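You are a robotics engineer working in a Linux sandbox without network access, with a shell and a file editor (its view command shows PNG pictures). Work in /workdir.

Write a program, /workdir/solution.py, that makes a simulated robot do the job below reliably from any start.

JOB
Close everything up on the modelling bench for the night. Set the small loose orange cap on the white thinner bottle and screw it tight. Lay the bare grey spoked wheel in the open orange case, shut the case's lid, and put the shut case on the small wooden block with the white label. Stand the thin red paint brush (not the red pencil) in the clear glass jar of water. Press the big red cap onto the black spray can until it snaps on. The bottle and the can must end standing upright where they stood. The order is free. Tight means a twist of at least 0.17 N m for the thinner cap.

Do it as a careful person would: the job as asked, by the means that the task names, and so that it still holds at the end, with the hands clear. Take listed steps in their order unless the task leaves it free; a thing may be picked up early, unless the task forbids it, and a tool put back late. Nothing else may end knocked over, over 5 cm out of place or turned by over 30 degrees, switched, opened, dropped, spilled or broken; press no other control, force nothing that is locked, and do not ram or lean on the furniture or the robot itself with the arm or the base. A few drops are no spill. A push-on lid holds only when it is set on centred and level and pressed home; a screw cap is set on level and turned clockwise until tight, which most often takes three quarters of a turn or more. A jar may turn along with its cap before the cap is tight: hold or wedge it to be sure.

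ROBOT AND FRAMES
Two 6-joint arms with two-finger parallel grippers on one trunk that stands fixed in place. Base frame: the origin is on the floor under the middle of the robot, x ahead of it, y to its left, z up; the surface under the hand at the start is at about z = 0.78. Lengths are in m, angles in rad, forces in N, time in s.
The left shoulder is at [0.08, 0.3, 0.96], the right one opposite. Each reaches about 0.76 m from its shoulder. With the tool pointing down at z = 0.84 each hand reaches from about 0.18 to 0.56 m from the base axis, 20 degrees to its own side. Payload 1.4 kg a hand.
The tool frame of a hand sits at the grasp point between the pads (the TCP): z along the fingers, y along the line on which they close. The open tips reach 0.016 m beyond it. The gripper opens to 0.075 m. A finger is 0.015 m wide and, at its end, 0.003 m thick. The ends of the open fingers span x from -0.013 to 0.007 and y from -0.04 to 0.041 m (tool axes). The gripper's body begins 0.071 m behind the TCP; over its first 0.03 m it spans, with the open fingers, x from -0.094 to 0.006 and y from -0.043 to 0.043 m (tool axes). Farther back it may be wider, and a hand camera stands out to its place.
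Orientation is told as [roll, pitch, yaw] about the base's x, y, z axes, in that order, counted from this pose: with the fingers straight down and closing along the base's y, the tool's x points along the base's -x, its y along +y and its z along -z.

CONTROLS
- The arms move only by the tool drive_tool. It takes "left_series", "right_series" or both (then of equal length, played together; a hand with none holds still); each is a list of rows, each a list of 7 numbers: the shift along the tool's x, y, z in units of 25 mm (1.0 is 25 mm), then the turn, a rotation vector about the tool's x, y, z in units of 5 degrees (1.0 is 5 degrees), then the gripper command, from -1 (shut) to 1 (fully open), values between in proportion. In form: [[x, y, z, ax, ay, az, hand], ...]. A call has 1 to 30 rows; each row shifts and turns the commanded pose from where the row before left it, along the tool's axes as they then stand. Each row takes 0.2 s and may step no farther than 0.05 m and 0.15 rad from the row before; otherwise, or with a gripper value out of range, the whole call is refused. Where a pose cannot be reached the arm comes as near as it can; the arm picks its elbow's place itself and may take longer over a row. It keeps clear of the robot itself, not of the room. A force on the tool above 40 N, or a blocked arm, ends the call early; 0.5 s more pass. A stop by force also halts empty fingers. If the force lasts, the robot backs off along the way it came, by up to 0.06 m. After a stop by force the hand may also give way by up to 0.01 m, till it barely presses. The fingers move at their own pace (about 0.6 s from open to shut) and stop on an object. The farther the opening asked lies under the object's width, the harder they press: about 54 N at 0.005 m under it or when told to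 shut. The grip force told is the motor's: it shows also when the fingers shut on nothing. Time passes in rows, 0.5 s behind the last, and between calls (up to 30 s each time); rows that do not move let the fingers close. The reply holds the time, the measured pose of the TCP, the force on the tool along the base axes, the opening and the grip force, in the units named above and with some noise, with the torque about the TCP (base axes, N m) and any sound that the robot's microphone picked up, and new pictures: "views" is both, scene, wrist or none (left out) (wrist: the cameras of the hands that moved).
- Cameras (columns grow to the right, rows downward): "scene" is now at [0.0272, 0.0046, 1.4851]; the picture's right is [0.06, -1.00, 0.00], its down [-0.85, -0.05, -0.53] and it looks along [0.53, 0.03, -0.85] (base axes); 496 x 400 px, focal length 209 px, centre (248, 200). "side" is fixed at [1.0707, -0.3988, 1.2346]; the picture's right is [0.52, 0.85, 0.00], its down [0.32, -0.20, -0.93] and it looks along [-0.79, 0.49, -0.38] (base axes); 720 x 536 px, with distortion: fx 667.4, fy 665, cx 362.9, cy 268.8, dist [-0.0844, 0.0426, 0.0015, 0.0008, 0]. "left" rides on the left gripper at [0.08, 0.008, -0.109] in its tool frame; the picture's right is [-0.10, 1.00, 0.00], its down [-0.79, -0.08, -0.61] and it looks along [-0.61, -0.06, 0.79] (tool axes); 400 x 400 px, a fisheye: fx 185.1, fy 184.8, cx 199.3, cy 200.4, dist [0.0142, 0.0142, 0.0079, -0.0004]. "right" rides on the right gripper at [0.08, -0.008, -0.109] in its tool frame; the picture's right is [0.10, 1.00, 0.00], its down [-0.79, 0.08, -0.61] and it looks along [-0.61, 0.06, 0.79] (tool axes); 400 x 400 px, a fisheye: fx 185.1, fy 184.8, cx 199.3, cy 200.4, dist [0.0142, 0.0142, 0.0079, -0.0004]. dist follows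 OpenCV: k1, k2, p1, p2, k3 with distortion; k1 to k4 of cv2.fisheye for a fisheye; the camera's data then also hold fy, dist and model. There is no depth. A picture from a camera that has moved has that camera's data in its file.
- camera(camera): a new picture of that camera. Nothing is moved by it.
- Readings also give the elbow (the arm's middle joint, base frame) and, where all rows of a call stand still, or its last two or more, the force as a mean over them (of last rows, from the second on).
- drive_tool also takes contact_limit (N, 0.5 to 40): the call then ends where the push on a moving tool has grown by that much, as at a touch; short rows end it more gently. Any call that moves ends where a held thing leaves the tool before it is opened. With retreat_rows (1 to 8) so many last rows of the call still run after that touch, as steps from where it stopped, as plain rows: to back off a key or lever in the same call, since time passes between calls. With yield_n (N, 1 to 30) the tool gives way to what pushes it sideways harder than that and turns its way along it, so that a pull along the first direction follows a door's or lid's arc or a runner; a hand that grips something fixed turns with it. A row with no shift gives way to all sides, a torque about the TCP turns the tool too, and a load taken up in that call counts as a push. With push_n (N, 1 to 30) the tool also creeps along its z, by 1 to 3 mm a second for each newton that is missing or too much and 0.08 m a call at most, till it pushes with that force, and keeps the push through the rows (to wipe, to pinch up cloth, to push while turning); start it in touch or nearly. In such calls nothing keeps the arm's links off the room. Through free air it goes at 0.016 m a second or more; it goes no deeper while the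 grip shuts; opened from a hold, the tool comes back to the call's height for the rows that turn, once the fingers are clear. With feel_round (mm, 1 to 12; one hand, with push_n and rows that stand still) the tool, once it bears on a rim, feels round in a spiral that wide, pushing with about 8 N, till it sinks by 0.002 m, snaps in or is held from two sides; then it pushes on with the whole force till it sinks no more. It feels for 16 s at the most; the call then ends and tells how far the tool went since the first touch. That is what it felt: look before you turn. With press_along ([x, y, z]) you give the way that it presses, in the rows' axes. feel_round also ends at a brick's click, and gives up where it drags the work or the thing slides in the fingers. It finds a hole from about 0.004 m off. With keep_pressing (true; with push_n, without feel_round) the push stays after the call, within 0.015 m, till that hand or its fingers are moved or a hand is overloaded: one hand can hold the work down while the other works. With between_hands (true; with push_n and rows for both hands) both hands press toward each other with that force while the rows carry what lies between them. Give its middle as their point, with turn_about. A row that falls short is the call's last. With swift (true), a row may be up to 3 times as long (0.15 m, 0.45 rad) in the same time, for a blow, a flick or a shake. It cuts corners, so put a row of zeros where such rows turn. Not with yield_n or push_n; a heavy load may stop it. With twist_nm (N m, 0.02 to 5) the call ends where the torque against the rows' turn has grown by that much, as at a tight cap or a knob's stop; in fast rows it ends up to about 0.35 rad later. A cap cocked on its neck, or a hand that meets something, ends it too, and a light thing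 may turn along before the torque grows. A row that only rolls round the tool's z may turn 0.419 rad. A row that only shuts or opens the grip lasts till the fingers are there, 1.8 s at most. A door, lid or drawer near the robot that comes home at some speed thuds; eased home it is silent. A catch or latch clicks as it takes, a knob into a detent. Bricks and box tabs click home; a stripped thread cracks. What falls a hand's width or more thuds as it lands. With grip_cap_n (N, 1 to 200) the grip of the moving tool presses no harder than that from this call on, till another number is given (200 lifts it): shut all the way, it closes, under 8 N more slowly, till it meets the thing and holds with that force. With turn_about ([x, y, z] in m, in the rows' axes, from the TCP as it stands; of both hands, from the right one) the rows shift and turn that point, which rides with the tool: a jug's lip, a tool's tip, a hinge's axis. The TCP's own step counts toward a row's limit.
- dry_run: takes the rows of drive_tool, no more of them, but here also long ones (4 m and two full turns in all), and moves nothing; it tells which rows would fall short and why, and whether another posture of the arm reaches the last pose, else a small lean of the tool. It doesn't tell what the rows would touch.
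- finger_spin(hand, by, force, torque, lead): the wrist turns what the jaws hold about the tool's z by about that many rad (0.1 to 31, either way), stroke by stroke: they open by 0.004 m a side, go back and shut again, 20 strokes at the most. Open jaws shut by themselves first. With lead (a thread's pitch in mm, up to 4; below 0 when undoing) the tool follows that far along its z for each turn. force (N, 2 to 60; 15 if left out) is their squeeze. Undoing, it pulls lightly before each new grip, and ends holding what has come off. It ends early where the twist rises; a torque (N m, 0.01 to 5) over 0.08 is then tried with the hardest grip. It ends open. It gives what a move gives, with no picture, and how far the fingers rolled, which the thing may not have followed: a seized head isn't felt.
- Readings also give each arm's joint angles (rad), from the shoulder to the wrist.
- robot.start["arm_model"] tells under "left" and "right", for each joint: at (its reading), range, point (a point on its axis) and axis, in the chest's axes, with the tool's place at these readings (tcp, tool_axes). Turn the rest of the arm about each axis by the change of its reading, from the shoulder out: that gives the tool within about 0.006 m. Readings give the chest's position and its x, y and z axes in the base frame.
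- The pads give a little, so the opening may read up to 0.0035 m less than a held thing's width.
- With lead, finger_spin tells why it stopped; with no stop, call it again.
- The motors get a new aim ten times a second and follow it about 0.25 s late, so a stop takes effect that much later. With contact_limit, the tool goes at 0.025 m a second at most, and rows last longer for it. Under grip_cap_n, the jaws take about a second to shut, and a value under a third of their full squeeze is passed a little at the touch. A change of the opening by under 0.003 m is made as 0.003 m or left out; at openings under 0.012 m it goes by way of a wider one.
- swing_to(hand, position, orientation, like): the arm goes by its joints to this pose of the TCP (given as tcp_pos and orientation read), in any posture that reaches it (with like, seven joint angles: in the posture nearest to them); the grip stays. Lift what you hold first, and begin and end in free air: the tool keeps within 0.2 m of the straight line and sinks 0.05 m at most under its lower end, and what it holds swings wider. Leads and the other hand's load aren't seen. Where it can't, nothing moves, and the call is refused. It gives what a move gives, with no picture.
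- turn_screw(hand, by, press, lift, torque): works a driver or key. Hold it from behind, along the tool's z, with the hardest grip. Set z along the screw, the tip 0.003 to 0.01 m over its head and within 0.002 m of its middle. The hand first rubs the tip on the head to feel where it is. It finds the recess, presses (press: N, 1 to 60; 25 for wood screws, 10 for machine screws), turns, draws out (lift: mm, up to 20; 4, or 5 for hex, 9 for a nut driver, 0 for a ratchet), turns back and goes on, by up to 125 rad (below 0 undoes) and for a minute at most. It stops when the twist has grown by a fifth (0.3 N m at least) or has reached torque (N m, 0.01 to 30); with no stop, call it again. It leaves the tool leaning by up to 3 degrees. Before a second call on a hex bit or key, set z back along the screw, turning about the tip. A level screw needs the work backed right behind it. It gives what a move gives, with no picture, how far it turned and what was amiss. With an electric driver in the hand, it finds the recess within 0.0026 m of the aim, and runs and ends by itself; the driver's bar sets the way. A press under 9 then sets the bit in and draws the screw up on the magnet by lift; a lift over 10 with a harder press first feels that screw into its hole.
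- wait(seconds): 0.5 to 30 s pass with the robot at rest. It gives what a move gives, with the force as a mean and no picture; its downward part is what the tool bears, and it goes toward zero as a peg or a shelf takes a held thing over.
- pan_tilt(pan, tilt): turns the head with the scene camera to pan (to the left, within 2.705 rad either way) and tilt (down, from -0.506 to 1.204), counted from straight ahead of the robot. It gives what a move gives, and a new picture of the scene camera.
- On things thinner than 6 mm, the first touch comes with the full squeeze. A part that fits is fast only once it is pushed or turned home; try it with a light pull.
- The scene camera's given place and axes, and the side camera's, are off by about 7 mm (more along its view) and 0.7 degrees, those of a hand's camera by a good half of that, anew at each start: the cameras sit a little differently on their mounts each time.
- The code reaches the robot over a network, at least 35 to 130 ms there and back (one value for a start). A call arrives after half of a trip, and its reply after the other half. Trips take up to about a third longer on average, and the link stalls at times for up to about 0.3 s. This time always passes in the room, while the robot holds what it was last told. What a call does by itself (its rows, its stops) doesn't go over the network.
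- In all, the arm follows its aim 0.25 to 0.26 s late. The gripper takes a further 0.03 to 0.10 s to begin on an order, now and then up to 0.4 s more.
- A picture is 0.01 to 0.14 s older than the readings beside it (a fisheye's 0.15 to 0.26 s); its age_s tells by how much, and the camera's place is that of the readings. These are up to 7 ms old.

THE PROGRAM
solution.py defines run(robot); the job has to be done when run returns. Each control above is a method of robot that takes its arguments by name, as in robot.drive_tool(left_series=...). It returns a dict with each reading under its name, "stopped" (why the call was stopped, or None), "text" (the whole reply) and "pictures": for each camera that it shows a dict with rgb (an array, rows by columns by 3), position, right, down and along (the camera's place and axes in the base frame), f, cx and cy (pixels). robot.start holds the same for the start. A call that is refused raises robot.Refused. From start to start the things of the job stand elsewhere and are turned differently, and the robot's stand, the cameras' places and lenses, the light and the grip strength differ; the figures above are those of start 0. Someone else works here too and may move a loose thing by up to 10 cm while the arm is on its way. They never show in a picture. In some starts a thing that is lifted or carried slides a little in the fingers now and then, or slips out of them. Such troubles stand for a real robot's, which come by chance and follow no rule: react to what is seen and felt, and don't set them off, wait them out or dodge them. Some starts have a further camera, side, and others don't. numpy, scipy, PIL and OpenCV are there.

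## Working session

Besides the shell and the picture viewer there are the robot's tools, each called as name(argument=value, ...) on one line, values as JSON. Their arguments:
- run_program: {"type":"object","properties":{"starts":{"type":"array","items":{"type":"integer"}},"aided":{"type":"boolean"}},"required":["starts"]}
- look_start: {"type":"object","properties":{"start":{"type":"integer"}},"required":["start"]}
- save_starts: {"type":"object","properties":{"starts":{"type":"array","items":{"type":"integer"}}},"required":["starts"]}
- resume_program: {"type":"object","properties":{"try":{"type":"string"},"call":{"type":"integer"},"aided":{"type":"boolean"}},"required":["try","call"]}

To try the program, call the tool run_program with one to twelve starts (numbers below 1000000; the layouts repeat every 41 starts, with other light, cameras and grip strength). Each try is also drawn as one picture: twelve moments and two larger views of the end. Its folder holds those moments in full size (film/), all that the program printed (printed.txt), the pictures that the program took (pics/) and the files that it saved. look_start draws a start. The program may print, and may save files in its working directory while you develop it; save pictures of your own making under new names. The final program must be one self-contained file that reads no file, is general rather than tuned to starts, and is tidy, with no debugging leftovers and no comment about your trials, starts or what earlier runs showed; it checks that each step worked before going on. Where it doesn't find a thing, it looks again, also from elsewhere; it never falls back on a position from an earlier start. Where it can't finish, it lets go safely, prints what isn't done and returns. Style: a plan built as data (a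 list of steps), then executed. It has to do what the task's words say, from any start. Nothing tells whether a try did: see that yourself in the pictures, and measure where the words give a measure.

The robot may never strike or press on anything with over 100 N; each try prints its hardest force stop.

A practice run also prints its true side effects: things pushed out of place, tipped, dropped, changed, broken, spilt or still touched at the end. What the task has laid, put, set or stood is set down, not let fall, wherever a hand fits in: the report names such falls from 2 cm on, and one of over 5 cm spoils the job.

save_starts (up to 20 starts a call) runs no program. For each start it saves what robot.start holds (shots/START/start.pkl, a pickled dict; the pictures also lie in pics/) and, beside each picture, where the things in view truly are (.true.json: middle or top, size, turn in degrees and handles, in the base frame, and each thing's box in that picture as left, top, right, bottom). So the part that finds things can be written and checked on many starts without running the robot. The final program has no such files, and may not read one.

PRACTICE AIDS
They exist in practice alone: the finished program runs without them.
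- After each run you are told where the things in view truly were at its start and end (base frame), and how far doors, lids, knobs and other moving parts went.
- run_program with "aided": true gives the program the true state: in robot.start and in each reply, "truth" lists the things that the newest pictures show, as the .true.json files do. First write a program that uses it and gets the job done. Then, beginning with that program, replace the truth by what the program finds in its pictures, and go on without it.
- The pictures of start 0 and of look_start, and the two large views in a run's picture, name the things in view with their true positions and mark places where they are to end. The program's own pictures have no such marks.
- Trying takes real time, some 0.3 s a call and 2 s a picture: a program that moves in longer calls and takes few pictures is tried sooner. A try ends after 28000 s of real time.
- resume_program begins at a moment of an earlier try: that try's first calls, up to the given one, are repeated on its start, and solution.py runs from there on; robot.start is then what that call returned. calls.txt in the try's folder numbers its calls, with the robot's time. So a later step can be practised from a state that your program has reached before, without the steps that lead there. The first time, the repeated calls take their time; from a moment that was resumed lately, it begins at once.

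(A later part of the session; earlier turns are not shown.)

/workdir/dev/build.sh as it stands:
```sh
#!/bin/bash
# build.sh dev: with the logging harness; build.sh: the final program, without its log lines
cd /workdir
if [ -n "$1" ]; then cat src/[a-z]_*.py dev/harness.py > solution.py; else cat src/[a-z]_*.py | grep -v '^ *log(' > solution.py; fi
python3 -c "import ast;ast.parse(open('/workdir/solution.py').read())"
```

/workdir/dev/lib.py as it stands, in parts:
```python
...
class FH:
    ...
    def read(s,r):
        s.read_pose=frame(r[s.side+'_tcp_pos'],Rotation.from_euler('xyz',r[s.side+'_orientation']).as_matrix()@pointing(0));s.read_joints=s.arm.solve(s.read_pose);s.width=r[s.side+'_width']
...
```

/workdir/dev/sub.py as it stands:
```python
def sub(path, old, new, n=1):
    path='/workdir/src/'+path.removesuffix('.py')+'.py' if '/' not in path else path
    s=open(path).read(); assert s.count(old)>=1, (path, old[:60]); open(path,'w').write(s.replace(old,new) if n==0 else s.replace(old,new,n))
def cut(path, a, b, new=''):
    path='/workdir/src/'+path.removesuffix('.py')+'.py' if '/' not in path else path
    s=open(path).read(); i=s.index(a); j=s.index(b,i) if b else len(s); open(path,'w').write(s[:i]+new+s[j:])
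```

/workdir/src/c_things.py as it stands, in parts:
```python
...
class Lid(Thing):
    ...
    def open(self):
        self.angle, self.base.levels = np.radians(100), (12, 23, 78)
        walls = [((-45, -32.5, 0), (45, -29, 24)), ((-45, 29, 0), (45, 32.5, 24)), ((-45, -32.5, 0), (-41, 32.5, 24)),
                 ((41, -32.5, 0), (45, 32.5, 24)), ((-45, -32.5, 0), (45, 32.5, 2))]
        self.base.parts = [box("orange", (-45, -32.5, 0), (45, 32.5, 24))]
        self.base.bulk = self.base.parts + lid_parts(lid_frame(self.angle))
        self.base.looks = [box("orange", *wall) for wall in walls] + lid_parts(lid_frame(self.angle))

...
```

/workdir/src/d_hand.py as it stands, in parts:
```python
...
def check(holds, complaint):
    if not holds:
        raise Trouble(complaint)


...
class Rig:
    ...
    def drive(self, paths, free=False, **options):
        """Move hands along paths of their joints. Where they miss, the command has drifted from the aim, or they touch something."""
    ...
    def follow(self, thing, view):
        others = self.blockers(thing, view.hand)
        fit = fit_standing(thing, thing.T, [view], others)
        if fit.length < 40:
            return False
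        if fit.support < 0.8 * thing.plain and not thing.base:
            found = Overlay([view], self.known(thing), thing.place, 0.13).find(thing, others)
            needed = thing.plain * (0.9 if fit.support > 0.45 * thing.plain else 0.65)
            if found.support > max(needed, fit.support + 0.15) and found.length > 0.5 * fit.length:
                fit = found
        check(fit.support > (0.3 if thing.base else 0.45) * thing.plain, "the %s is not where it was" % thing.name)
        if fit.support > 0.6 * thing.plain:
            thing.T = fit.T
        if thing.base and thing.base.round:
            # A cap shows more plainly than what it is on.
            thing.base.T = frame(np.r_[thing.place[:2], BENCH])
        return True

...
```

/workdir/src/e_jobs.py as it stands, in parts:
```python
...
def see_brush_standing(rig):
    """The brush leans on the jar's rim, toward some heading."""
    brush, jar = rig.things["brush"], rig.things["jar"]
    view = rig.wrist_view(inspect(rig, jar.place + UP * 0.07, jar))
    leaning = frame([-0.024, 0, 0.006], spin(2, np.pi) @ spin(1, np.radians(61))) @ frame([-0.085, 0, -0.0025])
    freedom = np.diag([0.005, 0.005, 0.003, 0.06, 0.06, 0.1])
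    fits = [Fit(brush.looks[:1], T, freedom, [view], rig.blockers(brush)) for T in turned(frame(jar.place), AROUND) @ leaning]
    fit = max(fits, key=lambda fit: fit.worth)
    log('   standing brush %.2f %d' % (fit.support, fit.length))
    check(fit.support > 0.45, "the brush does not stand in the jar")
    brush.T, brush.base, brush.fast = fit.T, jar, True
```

```bash
cd /workdir; python3 - <<'E'
exec(open('dev/sub.py').read())
sub('d_hand','needed = thing.plain * (0.9 if fit.support > 0.45 * thing.plain else 0.65)','needed = max(0.45, thing.plain * (0.9 if fit.support > 0.45 * thing.plain else 0.65))')
sub('e_jobs','check(fit.support > 0.45, "the brush does not stand','check(fit.support > 0.3, "the brush does not stand')
E
cat dev/t31.py; sed -n 1,75p src/b_view.py
```

```text
exec(open('/workdir/dev/lib.py').read())
# t31 run thing [first count step]: draw the looks at a thing
R=Replay(sys.argv[1]); name=sys.argv[2]; a,n,st=map(int,sys.argv[3:6]) if len(sys.argv)>3 else (0,8,1)
L=[l for l in R.looks if l['thing']==name][a::st][:n]; ims=[]
for l in L:
    v=R.view(l); rig=R.rig; th=rig.things[name]; before=th.T
    try: rig.follow_load(v.hand,v) if l['kind']=='follow_load' else rig.follow(th,v)
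    except Trouble as e: print(e)
    oth=rig.blockers(th,v.hand)
    im,c=draw(v,th.looks,before,oth,(0,0,255),half=100,scale=2)
    im,c=draw(v,th.looks,th.T,oth,(0,255,0),half=100,scale=2,im=im,c=c)
    cv2.putText(im,'#%d'%l['n'],(4,16),0,.5,(255,255,0)); ims.append(im)
tile(ims,4)


# ---------------------------------------------------------------- pictures

def box_corners(low, high):
    return np.array([[x, y, z] for x in (low[0], high[0]) for y in (low[1], high[1]) for z in (low[2], high[2])])


def gripper_parts(width):
    """The gripper as convex pieces (their corners, in the tool frame)."""
    # Cuts through a finger: z, back x, front x, thickness.
    cuts = [(0.016, -0.008, 0.002, 0.003), (-0.010, -0.024, 0.005, 0.009),
            (-0.040, -0.055, 0.007, 0.021), (-0.060, -0.092, 0.008, 0.026), (-0.071, -0.092, 0.008, 0.026)]
    parts = [box_corners((-0.094, -0.045, -0.101), (0.006, 0.045, -0.062)),
             box_corners((-0.078, -0.033, -0.160), (-0.010, 0.033, -0.101))]
    for sign in (1, -1):
        rings = [[(x, sign * (width / 2 + t), z) for x in (back, front) for t in (0, thick)]
                 for z, back, front, thick in cuts]
        parts += [np.array(a + b) for a, b in zip(rings, rings[1:])]
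    return parts


def with_midpoints(corners, steps=4):
    i, j = np.triu_indices(len(corners), 1)
    s = np.linspace(0, 1, steps + 1)[:, None, None]
    return (corners[i] * s + corners[j] * (1 - s)).reshape(-1, 3)


def ramp(values, zero, one):
    return np.clip((values - zero) / (one - zero), 0, 1)


def white_balance(views):
    """Gains that give the bench's wood its usual colour in the pictures of one camera."""
    places = np.random.default_rng(0).uniform([0.24, -0.42, BENCH], [0.54, 0.42, BENCH], (1500, 3))
    pixels = [view.project(places) for view in views]
    wood = np.vstack([view.sample(view.rgb, p)[view.sees(p)] for view, p in zip(views, pixels)]) + 4.0
    return np.array([1.405, 1, 0.677]) / np.median(wood / wood[:, 1:2], axis=0)


class View:
    """One picture with its camera. T is the best knowledge of the camera's pose."""

    def __init__(self, picture, hand=None):
        self.balance = hand.balance if hand else np.ones(3)
        self.rgb = np.ascontiguousarray(picture["rgb"])
        self.focal = np.array([picture["f"], picture.get("fy", picture["f"])])
        self.centre = np.array([picture["cx"], picture["cy"]])
        self.dist = picture["dist"] if picture.get("model") == "fisheye" else None
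        axes = np.array([picture["right"], picture["down"], picture["along"]]).T
        self.told = frame(picture["position"], Rotation.from_matrix(axes).as_matrix())
        self.T = self.told
        self.hand = hand
        self.free = np.ones(self.rgb.shape[:2], np.uint8)
        if hand:
            self.joints, self.width = hand.read_joints, hand.width
            self.on_tool = inverse(hand.read_pose) @ self.told
            self.locate(hand.zero, hand.base, hand.mount)
            self.mask_gripper()

    def locate(self, zero, base, mount):
        self.tool = shifted(self.hand.arm.forward(self.joints + zero), base)
        self.T = self.tool @ self.on_tool @ mount

    def mask_gripper(self, margin=5):
        covered = (cv2.blur(self.rgb.max(-1), (3, 3)) < 6).astype(np.uint8)
        rows, columns = np.indices(covered.shape)
        covered &= np.hypot(columns - self.centre[0], rows - self.centre[1]) > 190
        covered |= np.hypot(columns - self.centre[0], rows - self.centre[1]) > 212
        for part in gripper_parts(self.width):
            outline = cv2.convexHull(self.project(apply(self.tool, with_midpoints(part))).round().astype(np.int32))
            cv2.fillConvexPoly(covered, outline, 1)
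        self.free = 1 - cv2.dilate(covered, np.ones((2 * margin + 1,) * 2, np.uint8))
```

```bash
cd /workdir; dev/build.sh dev
```

```text
(no output)
```

run_program(starts=[72,73,74,75,76,78,79,80,82,84,85,88], aided=true)

```text
start 72: the program ran to its end; ended at 822 s after 399 calls; force stops 0; side effects: none; picture: runs/030_start72/film.png
truly, at the start (base frame, m): thinner bottle middle [0.438, -0.226, 0.838], turned 133.0 degrees; grey spoked wheel middle [0.364, -0.1, 0.787], turned 106.0 degrees; parts case top [0.563, 0.067, 0.782], turned 76.0 degrees; parts case lid middle [0.523, 0.077, 0.839], turned to 100.0 degrees (shut 0.0, open 115.0); orange parts case middle [0.563, 0.067, 0.792], turned 76.0 degrees; wooden display base middle [0.606, -0.083, 0.789], turned -6.0 degrees; red paint brush middle [0.36, 0.192, 0.783], turned -62.0 degrees; rinsing jar middle [0.726, 0.141, 0.822], turned 168.0 degrees; spray can middle [0.575, 0.17, 0.869], turned -90.0 degrees; thinner cap middle [0.56, -0.22, 0.787], turned -90.0 degrees; lid middle [0.6, 0.26, 0.806], turned -90.0 degrees; timer dial middle [0.675, -0.335, 0.828], turned to 0.0 degrees (shut 0.0, open 355.0); kitchen timer middle [0.675, -0.335, 0.797], turned -90.0 degrees; instruction sheet middle [0.46, -0.62, 0.78], its own corners [[0.367, -0.775, 0.78], [0.574, -0.76, 0.78], [0.553, -0.465, 0.78], [0.346, -0.48, 0.781]], 100% lying open; steel parts dish middle [0.695, -0.455, 0.801], turned -90.0 degrees; black computer mouse middle [0.73, -0.219, 0.801], turned -87.0 degrees
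truly, at the end (base frame, m): thinner bottle middle [0.441, -0.228, 0.838], turned 131.0 degrees; grey spoked wheel middle [0.607, -0.081, 0.805], turned 51.0 degrees; parts case top [0.607, -0.081, 0.798], turned -6.0 degrees; parts case lid middle [0.607, -0.083, 0.822], turned to -0.0 degrees (shut 0.0, open 115.0); orange parts case middle [0.607, -0.081, 0.808], turned -6.0 degrees; wooden display base middle [0.606, -0.083, 0.789], turned -6.0 degrees; red paint brush middle [0.726, 0.162, 0.856], turned -87.0 degrees; rinsing jar middle [0.726, 0.141, 0.822], turned 168.0 degrees; spray can middle [0.575, 0.17, 0.869], turned -90.0 degrees; instruction sheet middle [0.46, -0.62, 0.78], its own corners [[0.367, -0.775, 0.78], [0.574, -0.76, 0.78], [0.553, -0.465, 0.78], [0.346, -0.48, 0.781]], 100% lying open; thinner cap middle [0.441, -0.228, 0.892], turned 87.0 degrees
truly, parts that move: parts case lid turns from 0 (shut) to 115 (open) degrees: 100 at the start, -0 to 100.4 on the way, -0 at the end; timer dial turns from 0 (shut) to 355 (open) degrees: 0 at the start, 0 to 0 on the way, 0 at the end; right mouse button turns from 0 (shut) to 2 (open) degrees: -0 at the start, -0 to -0 on the way, -0 at the end; left mouse button turns from 0 (shut) to 2 (open) degrees: -0 at the start, -0 to -0 on the way, -0 at the end; scroll wheel turns from 0 (shut) to 360 (open) degrees: 0 at the start, 0 to 0 on the way, 0 at the end; lamp head turns from -25 (shut) to 45 (open) degrees: 0 at the start, 0 to 0 on the way, 0 at the end
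Trouble in the step to lay the wheel in the case: the wheel does not sit right in the fingers
Trouble in the step to lay the wheel in the case: the wheel does not sit right in the fingers

start 73: the program ran to its end; ended at 450 s after 228 calls; force stops 0; side effects: none; picture: runs/030_start73/film.png
truly, at the start (base frame, m): thinner bottle middle [0.396, -0.242, 0.838], turned -167.0 degrees; grey spoked wheel middle [0.295, -0.14, 0.787], turned 23.0 degrees; parts case top [0.321, -0.034, 0.782], turned 12.0 degrees; parts case lid middle [0.313, 0.006, 0.839], turned to 100.0 degrees (shut 0.0, open 115.0); orange parts case middle [0.321, -0.034, 0.792], turned 12.0 degrees; wooden display base middle [0.502, 0.032, 0.789], turned -7.0 degrees; red paint brush middle [0.275, 0.177, 0.783], turned -87.0 degrees; rinsing jar middle [0.637, 0.152, 0.822], turned 50.0 degrees; spray can middle [0.396, 0.179, 0.869], turned -6.0 degrees; lid middle [0.5, 0.26, 0.806], turned -90.0 degrees; thinner cap middle [0.46, -0.22, 0.787], turned -90.0 degrees; timer dial middle [0.575, -0.335, 0.828], turned to 0.0 degrees (shut 0.0, open 355.0); kitchen timer middle [0.575, -0.335, 0.797], turned -90.0 degrees; narrow sprue middle [0.698, 0.257, 0.787], turned -90.0 degrees; steel parts dish middle [0.595, -0.455, 0.801], turned -90.0 degrees; instruction sheet middle [0.36, -0.62, 0.78], its own corners [[0.267, -0.775, 0.78], [0.474, -0.76, 0.78], [0.453, -0.465, 0.78], [0.246, -0.48, 0.781]], 100% lying open
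truly, at the end (base frame, m): thinner bottle middle [0.398, -0.243, 0.838], turned -169.0 degrees; grey spoked wheel middle [0.503, 0.034, 0.806], turned 128.0 degrees; parts case top [0.503, 0.033, 0.799], turned 84.0 degrees; parts case lid middle [0.504, 0.033, 0.822], turned to -0.0 degrees (shut 0.0, open 115.0); orange parts case middle [0.503, 0.033, 0.809], turned 84.0 degrees; wooden display base middle [0.502, 0.032, 0.789], turned -7.0 degrees; red paint brush middle [0.655, 0.142, 0.856], turned 148.0 degrees; rinsing jar middle [0.637, 0.152, 0.822], turned 50.0 degrees; spray can middle [0.395, 0.178, 0.869], turned -6.0 degrees; instruction sheet middle [0.36, -0.62, 0.78], its own corners [[0.267, -0.775, 0.78], [0.474, -0.76, 0.78], [0.453, -0.465, 0.78], [0.246, -0.48, 0.781]], 100% lying open; tweezer leg middle [0.537, -0.659, 0.784], turned to -0.0 degrees (shut 0.0, open 6.0); thinner cap middle [0.398, -0.243, 0.892], turned 28.0 degrees; wooden stirrer middle [0.557, 0.605, 0.781], turned -88.0 degrees; steel tweezers middle [0.543, -0.667, 0.784], turned -90.0 degrees; yellow paint brush middle [0.592, 0.591, 0.782], turned -96.0 degrees; pencil middle [0.6, -0.575, 0.784], turned -2.0 degrees
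truly, parts that move: parts case lid turns from 0 (shut) to 115 (open) degrees: 100 at the start, -0 to 100 on the way, -0 at the end; timer dial turns from 0 (shut) to 355 (open) degrees: 0 at the start, 0 to 0 on the way, 0 at the end; lamp head turns from -25 (shut) to 45 (open) degrees: 0 at the start, 0 to 0 on the way, 0 at the end; right mouse button turns from 0 (shut) to 2 (open) degrees: -0 at the start, -0 to -0 on the way, -0 at the end; left mouse button turns from 0 (shut) to 2 (open) degrees: -0 at the start, -0 to -0 on the way, -0 at the end; tweezer leg turns from 0 (shut) to 6 (open) degrees: -0 at the start, -0 to -0 on the way, -0 at the end; scroll wheel turns from 0 (shut) to 360 (open) degrees: 0 at the start, 0 to 0 on the way, 0 at the end

start 74: the program ran to its end; ended at 919 s after 501 calls; force stops 0; side effects: case tipped; picture: runs/030_start74/film.png
truly, at the start (base frame, m): thinner bottle middle [0.484, -0.144, 0.838], turned -156.0 degrees; grey spoked wheel middle [0.376, -0.266, 0.787], turned 169.0 degrees; parts case top [0.312, -0.114, 0.782], turned -75.0 degrees; parts case lid middle [0.352, -0.103, 0.839], turned to 100.0 degrees (shut 0.0, open 115.0); orange parts case middle [0.312, -0.114, 0.792], turned -75.0 degrees; wooden display base middle [0.477, 0.005, 0.789], turned 178.0 degrees; red paint brush middle [0.326, 0.248, 0.783], turned -98.0 degrees; rinsing jar middle [0.632, 0.068, 0.822], turned -20.0 degrees; spray can middle [0.42, 0.146, 0.869], turned -98.0 degrees; lid middle [0.5, 0.26, 0.806], turned -90.0 degrees; thinner cap middle [0.46, -0.22, 0.787], turned -90.0 degrees; timer dial middle [0.575, -0.335, 0.828], turned to 0.0 degrees (shut 0.0, open 355.0); kitchen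 timer middle [0.575, -0.335, 0.797], turned -90.0 degrees; black computer mouse middle [0.63, -0.219, 0.801], turned -87.0 degrees; steel parts dish middle [0.595, -0.455, 0.801], turned -90.0 degrees; right mouse button middle [0.656, -0.235, 0.81], turned to -0.0 degrees (shut 0.0, open 2.0)
truly, at the end (base frame, m): thinner bottle middle [0.484, -0.148, 0.838], turned -157.0 degrees; grey spoked wheel middle [0.415, -0.269, 0.787], turned 180.0 degrees; parts case top [0.285, -0.099, 0.811], turned -81.0 degrees; parts case lid middle [0.352, -0.088, 0.783], turned to 111.7 degrees (shut 0.0, open 115.0); orange parts case middle [0.295, -0.097, 0.815], turned -81.0 degrees; wooden display base middle [0.477, 0.005, 0.789], turned 178.0 degrees; red paint brush middle [0.65, 0.058, 0.857], turned 149.0 degrees; rinsing jar middle [0.632, 0.068, 0.822], turned -20.0 degrees; spray can middle [0.419, 0.147, 0.869], turned -98.0 degrees; instruction sheet middle [0.36, -0.62, 0.78], its own corners [[0.267, -0.775, 0.78], [0.474, -0.76, 0.78], [0.453, -0.465, 0.78], [0.246, -0.48, 0.781]], 100% lying open; tweezer leg middle [0.537, -0.659, 0.784], turned to -0.0 degrees (shut 0.0, open 6.0); wooden stirrer middle [0.557, 0.605, 0.781], turned -88.0 degrees; pencil middle [0.6, -0.575, 0.784], turned -2.0 degrees; yellow paint brush middle [0.592, 0.591, 0.782], turned -96.0 degrees; steel parts dish middle [0.595, -0.455, 0.801], turned -90.0 degrees; timer dial middle [0.575, -0.335, 0.828], turned to 0.0 degrees (shut 0.0, open 355.0)
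truly, parts that move: parts case lid turns from 0 (shut) to 115 (open) degrees: 100 at the start, 100 to 115 on the way, 111.7 at the end; timer dial turns from 0 (shut) to 355 (open) degrees: 0 at the start, 0 to 0 on the way, 0 at the end; right mouse button turns from 0 (shut) to 2 (open) degrees: -0 at the start, -0 to -0 on the way, -0 at the end; left mouse button turns from 0 (shut) to 2 (open) degrees: -0 at the start, -0 to -0 on the way, -0 at the end; tweezer leg turns from 0 (shut) to 6 (open) degrees: -0 at the start, -0 to -0 on the way, -0 at the end; scroll wheel turns from 0 (shut) to 360 (open) degrees: 0 at the start, 0 to 0 on the way, 0 at the end; nipper handle turns from 0 (shut) to 18 (open) degrees: -0 at the start, -0 to -0 on the way, -0 at the end; lamp head turns from -25 (shut) to 45 (open) degrees: 0 at the start, 0 to 0 on the way, 0 at the end
Trouble in the step to lay the wheel in the case: row 1 (row 1: the arm would meet the robot's body; short by 0.005 m and 0.0 rad)
Trouble in the step to lay the wheel in the case: the right hand does not get to the case
Trouble in the step to screw the orange cap tight: row 1 (row 1: the arm would meet the other arm; short by 0.006 m and 0.0 rad)
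Trouble in the step to lay the wheel in the case: the right hand does not get to the case
crash

start 75: the program ran to its end; ended at 486 s after 261 calls; force stops 0; side effects: none; picture: runs/030_start75/film.png
truly, at the start (base frame, m): thinner bottle middle [0.41, -0.124, 0.838], turned -68.0 degrees; grey spoked wheel middle [0.304, -0.107, 0.787], turned -44.0 degrees; parts case top [0.404, -0.031, 0.782], turned 102.0 degrees; parts case lid middle [0.364, -0.04, 0.839], turned to 100.0 degrees (shut 0.0, open 115.0); orange parts case middle [0.404, -0.031, 0.792], turned 102.0 degrees; wooden display base middle [0.531, -0.025, 0.789], turned 180.0 degrees; red paint brush middle [0.399, 0.273, 0.783], turned 129.0 degrees; rinsing jar middle [0.635, 0.141, 0.822], turned -160.0 degrees; spray can middle [0.474, 0.138, 0.869], turned 147.0 degrees; lid middle [0.5, 0.26, 0.806], turned -90.0 degrees; thinner cap middle [0.46, -0.22, 0.787], turned -90.0 degrees; timer dial middle [0.575, -0.335, 0.828], turned to 0.0 degrees (shut 0.0, open 355.0); kitchen timer middle [0.575, -0.335, 0.797], turned -90.0 degrees; black computer mouse middle [0.63, -0.219, 0.801], turned -87.0 degrees; steel parts dish middle [0.595, -0.455, 0.801], turned -90.0 degrees; right mouse button middle [0.656, -0.235, 0.81], turned to -0.0 degrees (shut 0.0, open 2.0)
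truly, at the end (base frame, m): thinner bottle middle [0.411, -0.124, 0.838], turned -70.0 degrees; grey spoked wheel middle [0.538, -0.021, 0.805], turned -153.0 degrees; parts case top [0.535, -0.024, 0.798], turned -179.0 degrees; parts case lid middle [0.535, -0.022, 0.822], turned to -0.0 degrees (shut 0.0, open 115.0); orange parts case middle [0.535, -0.024, 0.808], turned -179.0 degrees; wooden display base middle [0.531, -0.025, 0.789], turned 180.0 degrees; red paint brush middle [0.646, 0.123, 0.856], turned 131.0 degrees; rinsing jar middle [0.635, 0.141, 0.822], turned -160.0 degrees; spray can middle [0.474, 0.139, 0.869], turned 148.0 degrees; instruction sheet middle [0.36, -0.62, 0.78], its own corners [[0.267, -0.775, 0.78], [0.474, -0.76, 0.78], [0.453, -0.465, 0.78], [0.246, -0.48, 0.781]], 100% lying open; tweezer leg middle [0.537, -0.659, 0.784], turned to -0.0 degrees (shut 0.0, open 6.0); steel tweezers middle [0.543, -0.667, 0.784], turned -90.0 degrees; wooden stirrer middle [0.557, 0.605, 0.781], turned -88.0 degrees; yellow paint brush middle [0.592, 0.591, 0.782], turned -96.0 degrees; pencil middle [0.6, -0.575, 0.784], turned -2.0 degrees; steel parts dish middle [0.595, -0.455, 0.801], turned -90.0 degrees
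truly, parts that move: parts case lid turns from 0 (shut) to 115 (open) degrees: 100 at the start, -0 to 100 on the way, -0 at the end; timer dial turns from 0 (shut) to 355 (open) degrees: 0 at the start, 0 to 0 on the way, 0 at the end; right mouse button turns from 0 (shut) to 2 (open) degrees: -0 at the start, -0 to -0 on the way, -0 at the end; left mouse button turns from 0 (shut) to 2 (open) degrees: -0 at the start, -0 to -0 on the way, -0 at the end; tweezer leg turns from 0 (shut) to 6 (open) degrees: -0 at the start, -0 to -0 on the way, -0 at the end; scroll wheel turns from 0 (shut) to 360 (open) degrees: 0 at the start, 0 to 0 on the way, 0 at the end; lamp head turns from -25 (shut) to 45 (open) degrees: 0 at the start, 0 to 0 on the way, 0 at the end

start 76: the program ran to its end; ended at 431 s after 234 calls; force stops 0; side effects: none; picture: runs/030_start76/film.png
truly, at the start (base frame, m): thinner bottle middle [0.378, -0.257, 0.838], turned 50.0 degrees; grey spoked wheel middle [0.326, -0.169, 0.787], turned -99.0 degrees; parts case top [0.279, -0.029, 0.782], turned 74.0 degrees; parts case lid middle [0.239, -0.017, 0.839], turned to 100.0 degrees (shut 0.0, open 115.0); orange parts case middle [0.279, -0.029, 0.792], turned 74.0 degrees; wooden display base middle [0.528, 0.035, 0.79], turned 161.0 degrees; red paint brush middle [0.321, 0.348, 0.783], turned 76.0 degrees; rinsing jar middle [0.661, 0.151, 0.822], turned 87.0 degrees; spray can middle [0.475, 0.17, 0.869], turned -90.0 degrees; lid middle [0.5, 0.26, 0.806], turned -90.0 degrees; thinner cap middle [0.46, -0.22, 0.787], turned -90.0 degrees; timer dial middle [0.575, -0.335, 0.828], turned to 0.0 degrees (shut 0.0, open 355.0); kitchen timer middle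 [0.575, -0.335, 0.797], turned -90.0 degrees; narrow sprue middle [0.698, 0.257, 0.787], turned -90.0 degrees; steel parts dish middle [0.595, -0.455, 0.801], turned -90.0 degrees; instruction sheet middle [0.36, -0.62, 0.78], its own corners [[0.267, -0.775, 0.78], [0.474, -0.76, 0.78], [0.453, -0.465, 0.78], [0.246, -0.48, 0.781]], 100% lying open
truly, at the end (base frame, m): thinner bottle middle [0.381, -0.258, 0.838], turned 48.0 degrees; grey spoked wheel middle [0.532, 0.036, 0.808], turned 173.0 degrees; parts case top [0.532, 0.037, 0.801], turned 72.0 degrees; parts case lid middle [0.532, 0.036, 0.824], turned to -0.0 degrees (shut 0.0, open 115.0); orange parts case middle [0.531, 0.037, 0.811], turned 72.0 degrees; wooden display base middle [0.528, 0.035, 0.79], turned 161.0 degrees; red paint brush middle [0.672, 0.134, 0.856], turned 130.0 degrees; rinsing jar middle [0.661, 0.151, 0.822], turned 87.0 degrees; spray can middle [0.475, 0.17, 0.869], turned -90.0 degrees; instruction sheet middle [0.36, -0.62, 0.78], its own corners [[0.267, -0.775, 0.78], [0.474, -0.76, 0.78], [0.453, -0.465, 0.78], [0.246, -0.48, 0.781]], 100% lying open; thinner cap middle [0.381, -0.258, 0.892], turned 27.0 degrees; tweezer leg middle [0.537, -0.659, 0.784], turned to -0.0 degrees (shut 0.0, open 6.0); steel tweezers middle [0.543, -0.667, 0.784], turned -90.0 degrees; wooden stirrer middle [0.557, 0.605, 0.781], turned -88.0 degrees; pencil middle [0.6, -0.575, 0.784], turned -2.0 degrees; yellow paint brush middle [0.592, 0.591, 0.782], turned -96.0 degrees
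truly, parts that move: parts case lid turns from 0 (shut) to 115 (open) degrees: 100 at the start, -0 to 100 on the way, -0 at the end; timer dial turns from 0 (shut) to 355 (open) degrees: 0 at the start, 0 to 0 on the way, 0 at the end; right mouse button turns from 0 (shut) to 2 (open) degrees: -0 at the start, -0 to -0 on the way, -0 at the end; left mouse button turns from 0 (shut) to 2 (open) degrees: -0 at the start, -0 to -0 on the way, -0 at the end; tweezer leg turns from 0 (shut) to 6 (open) degrees: -0 at the start, -0 to -0 on the way, -0 at the end; scroll wheel turns from 0 (shut) to 360 (open) degrees: 0 at the start, 0 to 0 on the way, 0 at the end; lamp head turns from -25 (shut) to 45 (open) degrees: 0 at the start, 0 to 0 on the way, 0 at the end

start 78: the program ran to its end; ended at 438 s after 235 calls; force stops 0; side effects: none; picture: runs/030_start78/film.png
truly, at the start (base frame, m): thinner bottle middle [0.431, -0.134, 0.838], turned 5.0 degrees; grey spoked wheel middle [0.377, -0.286, 0.787], turned 20.0 degrees; parts case top [0.335, -0.027, 0.782], turned 39.0 degrees; parts case lid middle [0.309, 0.005, 0.839], turned to 100.0 degrees (shut 0.0, open 115.0); orange parts case middle [0.335, -0.027, 0.792], turned 39.0 degrees; wooden display base middle [0.5, -0.008, 0.789], turned 25.0 degrees; red paint brush middle [0.474, 0.392, 0.783], turned 88.0 degrees; rinsing jar middle [0.646, 0.144, 0.822], turned 177.0 degrees; spray can middle [0.483, 0.134, 0.869], turned -67.0 degrees; lid middle [0.5, 0.26, 0.806], turned -90.0 degrees; thinner cap middle [0.46, -0.22, 0.787], turned -90.0 degrees; timer dial middle [0.575, -0.335, 0.828], turned to 0.0 degrees (shut 0.0, open 355.0); kitchen timer middle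 [0.575, -0.335, 0.797], turned -90.0 degrees; black computer mouse middle [0.63, -0.219, 0.801], turned -87.0 degrees; steel parts dish middle [0.595, -0.455, 0.801], turned -90.0 degrees; right mouse button middle [0.656, -0.235, 0.81], turned to -0.0 degrees (shut 0.0, open 2.0)
truly, at the end (base frame, m): thinner bottle middle [0.43, -0.135, 0.838], turned 5.0 degrees; grey spoked wheel middle [0.503, -0.009, 0.805], turned -41.0 degrees; parts case top [0.502, -0.007, 0.798], turned 24.0 degrees; parts case lid middle [0.502, -0.008, 0.822], turned to -0.0 degrees (shut 0.0, open 115.0); orange parts case middle [0.502, -0.007, 0.808], turned 24.0 degrees; wooden display base middle [0.5, -0.008, 0.789], turned 24.0 degrees; red paint brush middle [0.664, 0.133, 0.856], turned 148.0 degrees; rinsing jar middle [0.646, 0.144, 0.822], turned 177.0 degrees; spray can middle [0.483, 0.134, 0.869], turned -67.0 degrees; instruction sheet middle [0.36, -0.62, 0.78], its own corners [[0.267, -0.775, 0.78], [0.474, -0.76, 0.78], [0.453, -0.465, 0.78], [0.246, -0.48, 0.781]], 100% lying open; tweezer leg middle [0.537, -0.659, 0.784], turned to -0.0 degrees (shut 0.0, open 6.0); steel tweezers middle [0.543, -0.667, 0.784], turned -90.0 degrees; wooden stirrer middle [0.557, 0.605, 0.781], turned -88.0 degrees; pencil middle [0.6, -0.575, 0.784], turned -2.0 degrees; yellow paint brush middle [0.592, 0.591, 0.782], turned -96.0 degrees; steel parts dish middle [0.595, -0.455, 0.801], turned -90.0 degrees
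truly, parts that move: parts case lid turns from 0 (shut) to 115 (open) degrees: 100 at the start, -0 to 100 on the way, -0 at the end; timer dial turns from 0 (shut) to 355 (open) degrees: 0 at the start, 0 to 0 on the way, 0 at the end; right mouse button turns from 0 (shut) to 2 (open) degrees: -0 at the start, -0 to -0 on the way, -0 at the end; left mouse button turns from 0 (shut) to 2 (open) degrees: -0 at the start, -0 to -0 on the way, -0 at the end; tweezer leg turns from 0 (shut) to 6 (open) degrees: -0 at the start, -0 to -0 on the way, -0 at the end; scroll wheel turns from 0 (shut) to 360 (open) degrees: 0 at the start, 0 to 0 on the way, 0 at the end; lamp head turns from -25 (shut) to 45 (open) degrees: 0 at the start, 0 to 0 on the way, 0 at the end

start 79: the program ran to its end; ended at 505 s after 283 calls; force stops 0; side effects: none; picture: runs/030_start79/film.png
truly, at the start (base frame, m): thinner bottle middle [0.48, -0.155, 0.838], turned -159.0 degrees; grey spoked wheel middle [0.328, -0.118, 0.787], turned -32.0 degrees; parts case top [0.392, 0.0, 0.782], turned 14.0 degrees; parts case lid middle [0.382, 0.04, 0.839], turned to 100.0 degrees (shut 0.0, open 115.0); orange parts case middle [0.392, 0.0, 0.792], turned 14.0 degrees; wooden display base middle [0.531, -0.012, 0.789], turned 180.0 degrees; red paint brush middle [0.402, 0.374, 0.783], turned 125.0 degrees; rinsing jar middle [0.709, 0.154, 0.822], turned -11.0 degrees; spray can middle [0.358, 0.164, 0.869], turned -10.0 degrees; lid middle [0.5, 0.26, 0.806], turned -90.0 degrees; thinner cap middle [0.46, -0.22, 0.787], turned -90.0 degrees; timer dial middle [0.575, -0.335, 0.828], turned to 0.0 degrees (shut 0.0, open 355.0); kitchen timer middle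 [0.575, -0.335, 0.797], turned -90.0 degrees; black computer mouse middle [0.63, -0.219, 0.801], turned -87.0 degrees; steel parts dish middle [0.595, -0.455, 0.801], turned -90.0 degrees; right mouse button middle [0.656, -0.235, 0.81], turned to -0.0 degrees (shut 0.0, open 2.0)
truly, at the end (base frame, m): thinner bottle middle [0.481, -0.157, 0.838], turned -159.0 degrees; grey spoked wheel middle [0.534, -0.016, 0.805], turned 174.0 degrees; parts case top [0.533, -0.014, 0.798], turned 0.0 degrees; parts case lid middle [0.533, -0.015, 0.822], turned to -0.0 degrees (shut 0.0, open 115.0); orange parts case middle [0.533, -0.014, 0.808], turned 0.0 degrees; wooden display base middle [0.531, -0.012, 0.789], turned 180.0 degrees; red paint brush middle [0.729, 0.15, 0.856], turned 170.0 degrees; rinsing jar middle [0.709, 0.154, 0.822], turned -10.0 degrees; spray can middle [0.358, 0.165, 0.869], turned -9.0 degrees; instruction sheet middle [0.36, -0.62, 0.78], its own corners [[0.267, -0.775, 0.78], [0.474, -0.76, 0.78], [0.453, -0.465, 0.78], [0.246, -0.48, 0.781]], 100% lying open; tweezer leg middle [0.537, -0.659, 0.784], turned to -0.0 degrees (shut 0.0, open 6.0); steel tweezers middle [0.543, -0.667, 0.784], turned -90.0 degrees; wooden stirrer middle [0.557, 0.605, 0.781], turned -88.0 degrees; pencil middle [0.6, -0.575, 0.784], turned -2.0 degrees; yellow paint brush middle [0.592, 0.591, 0.782], turned -96.0 degrees; steel parts dish middle [0.595, -0.455, 0.801], turned -90.0 degrees
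truly, parts that move: parts case lid turns from 0 (shut) to 115 (open) degrees: 100 at the start, -0 to 100 on the way, -0 at the end; timer dial turns from 0 (shut) to 355 (open) degrees: 0 at the start, 0 to 0 on the way, 0 at the end; right mouse button turns from 0 (shut) to 2 (open) degrees: -0 at the start, -0 to -0 on the way, -0 at the end; left mouse button turns from 0 (shut) to 2 (open) degrees: -0 at the start, -0 to -0 on the way, -0 at the end; tweezer leg turns from 0 (shut) to 6 (open) degrees: -0 at the start, -0 to -0 on the way, -0 at the end; scroll wheel turns from 0 (shut) to 360 (open) degrees: 0 at the start, 0 to 0 on the way, 0 at the end; lamp head turns from -25 (shut) to 45 (open) degrees: 0 at the start, 0 to 0 on the way, 0 at the end

start 80: the program ran to its end; ended at 598 s after 304 calls; force stops 0; side effects: plinth was pushed out of place; picture: runs/030_start80/film.png
truly, at the start (base frame, m): thinner bottle middle [0.486, -0.174, 0.838], turned 105.0 degrees; grey spoked wheel middle [0.356, -0.326, 0.787], turned -76.0 degrees; parts case top [0.374, 0.021, 0.782], turned 106.0 degrees; parts case lid middle [0.334, 0.009, 0.839], turned to 100.0 degrees (shut 0.0, open 115.0); orange parts case middle [0.374, 0.021, 0.792], turned 106.0 degrees; wooden display base middle [0.573, 0.022, 0.79], turned -104.0 degrees; red paint brush middle [0.327, 0.213, 0.783], turned 123.0 degrees; rinsing jar middle [0.66, 0.15, 0.822], turned -90.0 degrees; spray can middle [0.44, 0.149, 0.869], turned 3.0 degrees; thinner cap middle [0.51, -0.27, 0.787], turned -90.0 degrees; lid middle [0.55, 0.21, 0.806], turned -90.0 degrees; timer dial middle [0.625, -0.385, 0.828], turned to 0.0 degrees (shut 0.0, open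 355.0); kitchen timer middle [0.625, -0.385, 0.797], turned -90.0 degrees; black computer mouse middle [0.68, -0.269, 0.801], turned -87.0 degrees; right mouse button middle [0.706, -0.285, 0.81], turned to -0.0 degrees (shut 0.0, open 2.0); left mouse button middle [0.703, -0.25, 0.81], turned to -0.0 degrees (shut 0.0, open 2.0)
truly, at the end (base frame, m): thinner bottle middle [0.487, -0.173, 0.838], turned 105.0 degrees; grey spoked wheel middle [0.698, -0.032, 0.809], turned -153.0 degrees; parts case top [0.683, -0.032, 0.802], turned 5.0 degrees; parts case lid middle [0.684, -0.033, 0.825], turned to -0.0 degrees (shut 0.0, open 115.0); orange parts case middle [0.683, -0.032, 0.812], turned 5.0 degrees; wooden display base middle [0.677, -0.031, 0.792], turned -106.0 degrees; red paint brush middle [0.68, 0.144, 0.856], turned 160.0 degrees; rinsing jar middle [0.66, 0.15, 0.822], turned -90.0 degrees; spray can middle [0.44, 0.15, 0.869], turned 3.0 degrees; instruction sheet middle [0.41, -0.67, 0.78], its own corners [[0.317, -0.825, 0.78], [0.524, -0.81, 0.78], [0.503, -0.515, 0.78], [0.296, -0.53, 0.781]], 100% lying open; wooden stirrer middle [0.607, 0.555, 0.781], turned -88.0 degrees; tweezer leg middle [0.587, -0.709, 0.784], turned to -0.0 degrees (shut 0.0, open 6.0)
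truly, parts that move: parts case lid turns from 0 (shut) to 115 (open) degrees: 100 at the start, -0 to 100 on the way, -0 at the end; timer dial turns from 0 (shut) to 355 (open) degrees: 0 at the start, 0 to 0 on the way, 0 at the end; right mouse button turns from 0 (shut) to 2 (open) degrees: -0 at the start, -0 to -0 on the way, -0 at the end; left mouse button turns from 0 (shut) to 2 (open) degrees: -0 at the start, -0 to -0 on the way, -0 at the end; scroll wheel turns from 0 (shut) to 360 (open) degrees: 0 at the start, 0 to 0 on the way, 0 at the end; tweezer leg turns from 0 (shut) to 6 (open) degrees: -0 at the start, -0 to -0 on the way, -0 at the end; lamp head turns from -25 (shut) to 45 (open) degrees: 0 at the start, 0 to 0 on the way, 0 at the end; top drawer unit drawer slides from 0 (shut) to 455 (open) mm: 0 at the start, 0 to 0 on the way, 0 at the end
Trouble in the step to put the case on the block: the block is not where it was

start 82: the program ran to its end; ended at 476 s after 247 calls; force stops 0; side effects: none; picture: runs/030_start82/film.png
truly, at the start (base frame, m): thinner bottle middle [0.43, -0.235, 0.838], turned -108.0 degrees; grey spoked wheel middle [0.316, -0.145, 0.787], turned 50.0 degrees; parts case top [0.351, -0.018, 0.782], turned 118.0 degrees; parts case lid middle [0.314, -0.037, 0.839], turned to 100.0 degrees (shut 0.0, open 115.0); orange parts case middle [0.351, -0.018, 0.792], turned 118.0 degrees; wooden display base middle [0.512, -0.01, 0.789], turned 168.0 degrees; red paint brush middle [0.327, 0.291, 0.783], turned 131.0 degrees; rinsing jar middle [0.679, 0.144, 0.822], turned -11.0 degrees; spray can middle [0.538, 0.139, 0.869], turned 18.0 degrees; thinner cap middle [0.51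, -0.22, 0.787], turned -90.0 degrees; lid middle [0.55, 0.26, 0.806], turned -90.0 degrees; timer dial middle [0.625, -0.335, 0.828], turned to 0.0 degrees (shut 0.0, open 355.0); kitchen timer middle [0.625, -0.335, 0.797], turned -90.0 degrees; steel parts dish middle [0.645, -0.455, 0.801], turned -90.0 degrees; black computer mouse middle [0.68, -0.219, 0.801], turned -87.0 degrees; right mouse button middle [0.706, -0.235, 0.81], turned to -0.0 degrees (shut 0.0, open 2.0)
truly, at the end (base frame, m): thinner bottle middle [0.434, -0.235, 0.838], turned -108.0 degrees; grey spoked wheel middle [0.516, -0.01, 0.805], turned 19.0 degrees; parts case top [0.515, -0.01, 0.798], turned 169.0 degrees; parts case lid middle [0.516, -0.009, 0.822], turned to -0.0 degrees (shut 0.0, open 115.0); orange parts case middle [0.515, -0.01, 0.808], turned 169.0 degrees; wooden display base middle [0.512, -0.01, 0.789], turned 168.0 degrees; red paint brush middle [0.689, 0.126, 0.857], turned 129.0 degrees; rinsing jar middle [0.679, 0.144, 0.822], turned -11.0 degrees; spray can middle [0.538, 0.139, 0.869], turned 18.0 degrees; instruction sheet middle [0.41, -0.62, 0.78], its own corners [[0.317, -0.775, 0.78], [0.524, -0.76, 0.78], [0.503, -0.465, 0.78], [0.296, -0.48, 0.781]], 100% lying open; thinner cap middle [0.434, -0.235, 0.892], turned -119.0 degrees; tweezer leg middle [0.587, -0.659, 0.784], turned to -0.0 degrees (shut 0.0, open 6.0); wooden stirrer middle [0.607, 0.605, 0.781], turned -88.0 degrees
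truly, parts that move: parts case lid turns from 0 (shut) to 115 (open) degrees: 100 at the start, -0 to 100 on the way, -0 at the end; timer dial turns from 0 (shut) to 355 (open) degrees: 0 at the start, 0 to 0 on the way, 0 at the end; right mouse button turns from 0 (shut) to 2 (open) degrees: -0 at the start, -0 to -0 on the way, -0 at the end; left mouse button turns from 0 (shut) to 2 (open) degrees: -0 at the start, -0 to -0 on the way, -0 at the end; tweezer leg turns from 0 (shut) to 6 (open) degrees: -0 at the start, -0 to -0 on the way, -0 at the end; lamp head turns from -25 (shut) to 45 (open) degrees: 0 at the start, 0 to 0 on the way, 0 at the end

start 84: the program ran to its end; ended at 453 s after 245 calls; force stops 0; side effects: none; picture: runs/030_start84/film.png
truly, at the start (base frame, m): thinner bottle middle [0.481, -0.086, 0.838], turned -99.0 degrees; grey spoked wheel middle [0.349, -0.173, 0.787], turned -91.0 degrees; parts case top [0.359, -0.044, 0.782], turned -2.0 degrees; parts case lid middle [0.361, -0.003, 0.839], turned to 100.0 degrees (shut 0.0, open 115.0); orange parts case middle [0.359, -0.044, 0.792], turned -2.0 degrees; wooden display base middle [0.53, 0.048, 0.79], turned -25.0 degrees; red paint brush middle [0.402, 0.256, 0.783], turned 87.0 degrees; rinsing jar middle [0.616, 0.203, 0.822], turned 37.0 degrees; spray can middle [0.329, 0.236, 0.869], turned -127.0 degrees; lid middle [0.5, 0.31, 0.806], turned -90.0 degrees; thinner cap middle [0.46, -0.17, 0.787], turned -90.0 degrees; timer dial middle [0.575, -0.285, 0.828], turned to 0.0 degrees (shut 0.0, open 355.0); kitchen timer middle [0.575, -0.285, 0.797], turned -90.0 degrees; steel parts dish middle [0.595, -0.405, 0.801], turned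 -90.0 degrees; black computer mouse middle [0.63, -0.169, 0.801], turned -87.0 degrees; right mouse button middle [0.656, -0.185, 0.81], turned to -0.0 degrees (shut 0.0, open 2.0)
truly, at the end (base frame, m): thinner bottle middle [0.487, -0.086, 0.838], turned -99.0 degrees; grey spoked wheel middle [0.534, 0.049, 0.807], turned -45.0 degrees; parts case top [0.534, 0.05, 0.8], turned -25.0 degrees; parts case lid middle [0.533, 0.049, 0.823], turned to -0.0 degrees (shut 0.0, open 115.0); orange parts case middle [0.534, 0.05, 0.81], turned -25.0 degrees; wooden display base middle [0.53, 0.048, 0.79], turned -25.0 degrees; red paint brush middle [0.636, 0.2, 0.856], turned 172.0 degrees; rinsing jar middle [0.616, 0.203, 0.822], turned 38.0 degrees; spray can middle [0.329, 0.236, 0.869], turned -128.0 degrees; instruction sheet middle [0.36, -0.57, 0.78], its own corners [[0.267, -0.725, 0.78], [0.474, -0.71, 0.78], [0.453, -0.415, 0.78], [0.246, -0.43, 0.781]], 100% lying open; lid middle [0.329, 0.236, 0.953], turned -80.0 degrees; tweezer leg middle [0.537, -0.609, 0.784], turned to -0.0 degrees (shut 0.0, open 6.0); steel tweezers middle [0.543, -0.617, 0.784], turned -90.0 degrees; wooden stirrer middle [0.557, 0.655, 0.781], turned -88.0 degrees; pencil middle [0.6, -0.525, 0.784], turned -2.0 degrees
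truly, parts that move: parts case lid turns from 0 (shut) to 115 (open) degrees: 100 at the start, -0 to 100 on the way, -0 at the end; timer dial turns from 0 (shut) to 355 (open) degrees: 0 at the start, 0 to 0 on the way, 0 at the end; right mouse button turns from 0 (shut) to 2 (open) degrees: -0 at the start, -0 to -0 on the way, -0 at the end; tweezer leg turns from 0 (shut) to 6 (open) degrees: -0 at the start, -0 to -0 on the way, -0 at the end; left mouse button turns from 0 (shut) to 2 (open) degrees: -0 at the start, -0 to -0 on the way, -0 at the end; scroll wheel turns from 0 (shut) to 360 (open) degrees: 0 at the start, 0 to 0 on the way, 0 at the end; lamp head turns from -25 (shut) to 45 (open) degrees: 0 at the start, 0 to 0 on the way, 0 at the end

start 85: the program ran to its end; ended at 471 s after 249 calls; force stops 0; side effects: none; picture: runs/030_start85/film.png
truly, at the start (base frame, m): thinner bottle middle [0.472, -0.153, 0.838], turned -60.0 degrees; grey spoked wheel middle [0.32, -0.221, 0.787], turned 12.0 degrees; parts case top [0.325, -0.073, 0.782], turned 1.0 degrees; parts case lid middle [0.324, -0.032, 0.839], turned to 100.0 degrees (shut 0.0, open 115.0); orange parts case middle [0.325, -0.073, 0.792], turned 1.0 degrees; wooden display base middle [0.508, -0.027, 0.789], turned -171.0 degrees; red paint brush middle [0.375, 0.231, 0.783], turned -95.0 degrees; rinsing jar middle [0.699, 0.161, 0.822], turned -97.0 degrees; spray can middle [0.467, 0.148, 0.869], turned 126.0 degrees; lid middle [0.5, 0.26, 0.806], turned -90.0 degrees; thinner cap middle [0.46, -0.22, 0.787], turned -90.0 degrees; timer dial middle [0.575, -0.335, 0.828], turned to 0.0 degrees (shut 0.0, open 355.0); kitchen timer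 middle [0.575, -0.335, 0.797], turned -90.0 degrees; black computer mouse middle [0.63, -0.219, 0.801], turned -87.0 degrees; steel parts dish middle [0.595, -0.455, 0.801], turned -90.0 degrees; right mouse button middle [0.656, -0.235, 0.81], turned to -0.0 degrees (shut 0.0, open 2.0)
truly, at the end (base frame, m): thinner bottle middle [0.475, -0.155, 0.838], turned -61.0 degrees; grey spoked wheel middle [0.51, -0.027, 0.805], turned 74.0 degrees; parts case top [0.511, -0.026, 0.798], turned 11.0 degrees; parts case lid middle [0.511, -0.027, 0.822], turned to -0.0 degrees (shut 0.0, open 115.0); orange parts case middle [0.511, -0.026, 0.808], turned 11.0 degrees; wooden display base middle [0.508, -0.027, 0.789], turned -171.0 degrees; red paint brush middle [0.713, 0.146, 0.856], turned 136.0 degrees; rinsing jar middle [0.699, 0.161, 0.822], turned -97.0 degrees; spray can middle [0.467, 0.148, 0.869], turned 126.0 degrees; instruction sheet middle [0.36, -0.62, 0.78], its own corners [[0.267, -0.775, 0.78], [0.474, -0.76, 0.78], [0.453, -0.465, 0.78], [0.246, -0.48, 0.781]], 100% lying open; tweezer leg middle [0.537, -0.659, 0.784], turned to -0.0 degrees (shut 0.0, open 6.0); steel tweezers middle [0.543, -0.667, 0.784], turned -90.0 degrees; wooden stirrer middle [0.557, 0.605, 0.781], turned -88.0 degrees; yellow paint brush middle [0.592, 0.591, 0.782], turned -96.0 degrees; pencil middle [0.6, -0.575, 0.784], turned -2.0 degrees; steel parts dish middle [0.595, -0.455, 0.801], turned -90.0 degrees
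truly, parts that move: parts case lid turns from 0 (shut) to 115 (open) degrees: 100 at the start, -0 to 100.1 on the way, -0 at the end; timer dial turns from 0 (shut) to 355 (open) degrees: 0 at the start, 0 to 0 on the way, 0 at the end; right mouse button turns from 0 (shut) to 2 (open) degrees: -0 at the start, -0 to -0 on the way, -0 at the end; left mouse button turns from 0 (shut) to 2 (open) degrees: -0 at the start, -0 to -0 on the way, -0 at the end; tweezer leg turns from 0 (shut) to 6 (open) degrees: -0 at the start, -0 to -0 on the way, -0 at the end; scroll wheel turns from 0 (shut) to 360 (open) degrees: 0 at the start, 0 to 0 on the way, 0 at the end; lamp head turns from -25 (shut) to 45 (open) degrees: 0 at the start, 0 to 0 on the way, 0 at the end

start 88: the program ran to its end; ended at 524 s after 278 calls; force stops 0; side effects: none; picture: runs/030_start88/film.png
truly, at the start (base frame, m): thinner bottle middle [0.408, -0.1, 0.838], turned 137.0 degrees; grey spoked wheel middle [0.282, -0.145, 0.787], turned -119.0 degrees; parts case top [0.376, 0.034, 0.782], turned 88.0 degrees; parts case lid middle [0.335, 0.036, 0.839], turned to 100.0 degrees (shut 0.0, open 115.0); orange parts case middle [0.376, 0.034, 0.792], turned 88.0 degrees; wooden display base middle [0.525, -0.04, 0.789], turned 0.0 degrees; red paint brush middle [0.313, 0.273, 0.783], turned -164.0 degrees; rinsing jar middle [0.63, 0.039, 0.822], turned 19.0 degrees; spray can middle [0.461, 0.081, 0.869], turned -91.0 degrees; thinner cap middle [0.46, -0.27, 0.787], turned -90.0 degrees; lid middle [0.5, 0.21, 0.806], turned -90.0 degrees; timer dial middle [0.575, -0.385, 0.828], turned to 0.0 degrees (shut 0.0, open 355.0); kitchen timer middle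 [0.575, -0.385, 0.797], turned -90.0 degrees; black computer mouse middle [0.63, -0.269, 0.801], turned -87.0 degrees; left mouse button middle [0.653, -0.25, 0.81], turned to -0.0 degrees (shut 0.0, open 2.0); steel parts dish middle [0.595, -0.505, 0.801], turned -90.0 degrees
truly, at the end (base frame, m): thinner bottle middle [0.407, -0.104, 0.838], turned 136.0 degrees; grey spoked wheel middle [0.523, -0.046, 0.806], turned 127.0 degrees; parts case top [0.525, -0.04, 0.799], turned -90.0 degrees; parts case lid middle [0.524, -0.04, 0.822], turned to -0.0 degrees (shut 0.0, open 115.0); orange parts case middle [0.525, -0.04, 0.809], turned -90.0 degrees; wooden display base middle [0.525, -0.04, 0.789], turned 0.0 degrees; red paint brush middle [0.64, 0.021, 0.856], turned 118.0 degrees; rinsing jar middle [0.63, 0.039, 0.822], turned 19.0 degrees; spray can middle [0.461, 0.081, 0.869], turned -90.0 degrees; instruction sheet middle [0.36, -0.67, 0.78], its own corners [[0.267, -0.825, 0.78], [0.474, -0.81, 0.78], [0.453, -0.515, 0.78], [0.246, -0.53, 0.781]], 100% lying open; wooden stirrer middle [0.557, 0.555, 0.781], turned -88.0 degrees; tweezer leg middle [0.537, -0.709, 0.784], turned to -0.0 degrees (shut 0.0, open 6.0); yellow paint brush middle [0.592, 0.541, 0.782], turned -96.0 degrees; steel parts dish middle [0.595, -0.505, 0.801], turned -90.0 degrees; pencil middle [0.6, -0.625, 0.784], turned -2.0 degrees; timer dial middle [0.575, -0.385, 0.828], turned to 0.0 degrees (shut 0.0, open 355.0)
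truly, parts that move: parts case lid turns from 0 (shut) to 115 (open) degrees: 100 at the start, -0 to 100.9 on the way, -0 at the end; timer dial turns from 0 (shut) to 355 (open) degrees: 0 at the start, 0 to 0 on the way, 0 at the end; left mouse button turns from 0 (shut) to 2 (open) degrees: -0 at the start, -0 to -0 on the way, -0 at the end; right mouse button turns from 0 (shut) to 2 (open) degrees: -0 at the start, -0 to -0 on the way, -0 at the end; tweezer leg turns from 0 (shut) to 6 (open) degrees: -0 at the start, -0 to -0 on the way, -0 at the end; lamp head turns from -25 (shut) to 45 (open) degrees: 0 at the start, 0 to 0 on the way, 0 at the end; scroll wheel turns from 0 (shut) to 360 (open) degrees: 0 at the start, 0 to 0 on the way, 0 at the end
```

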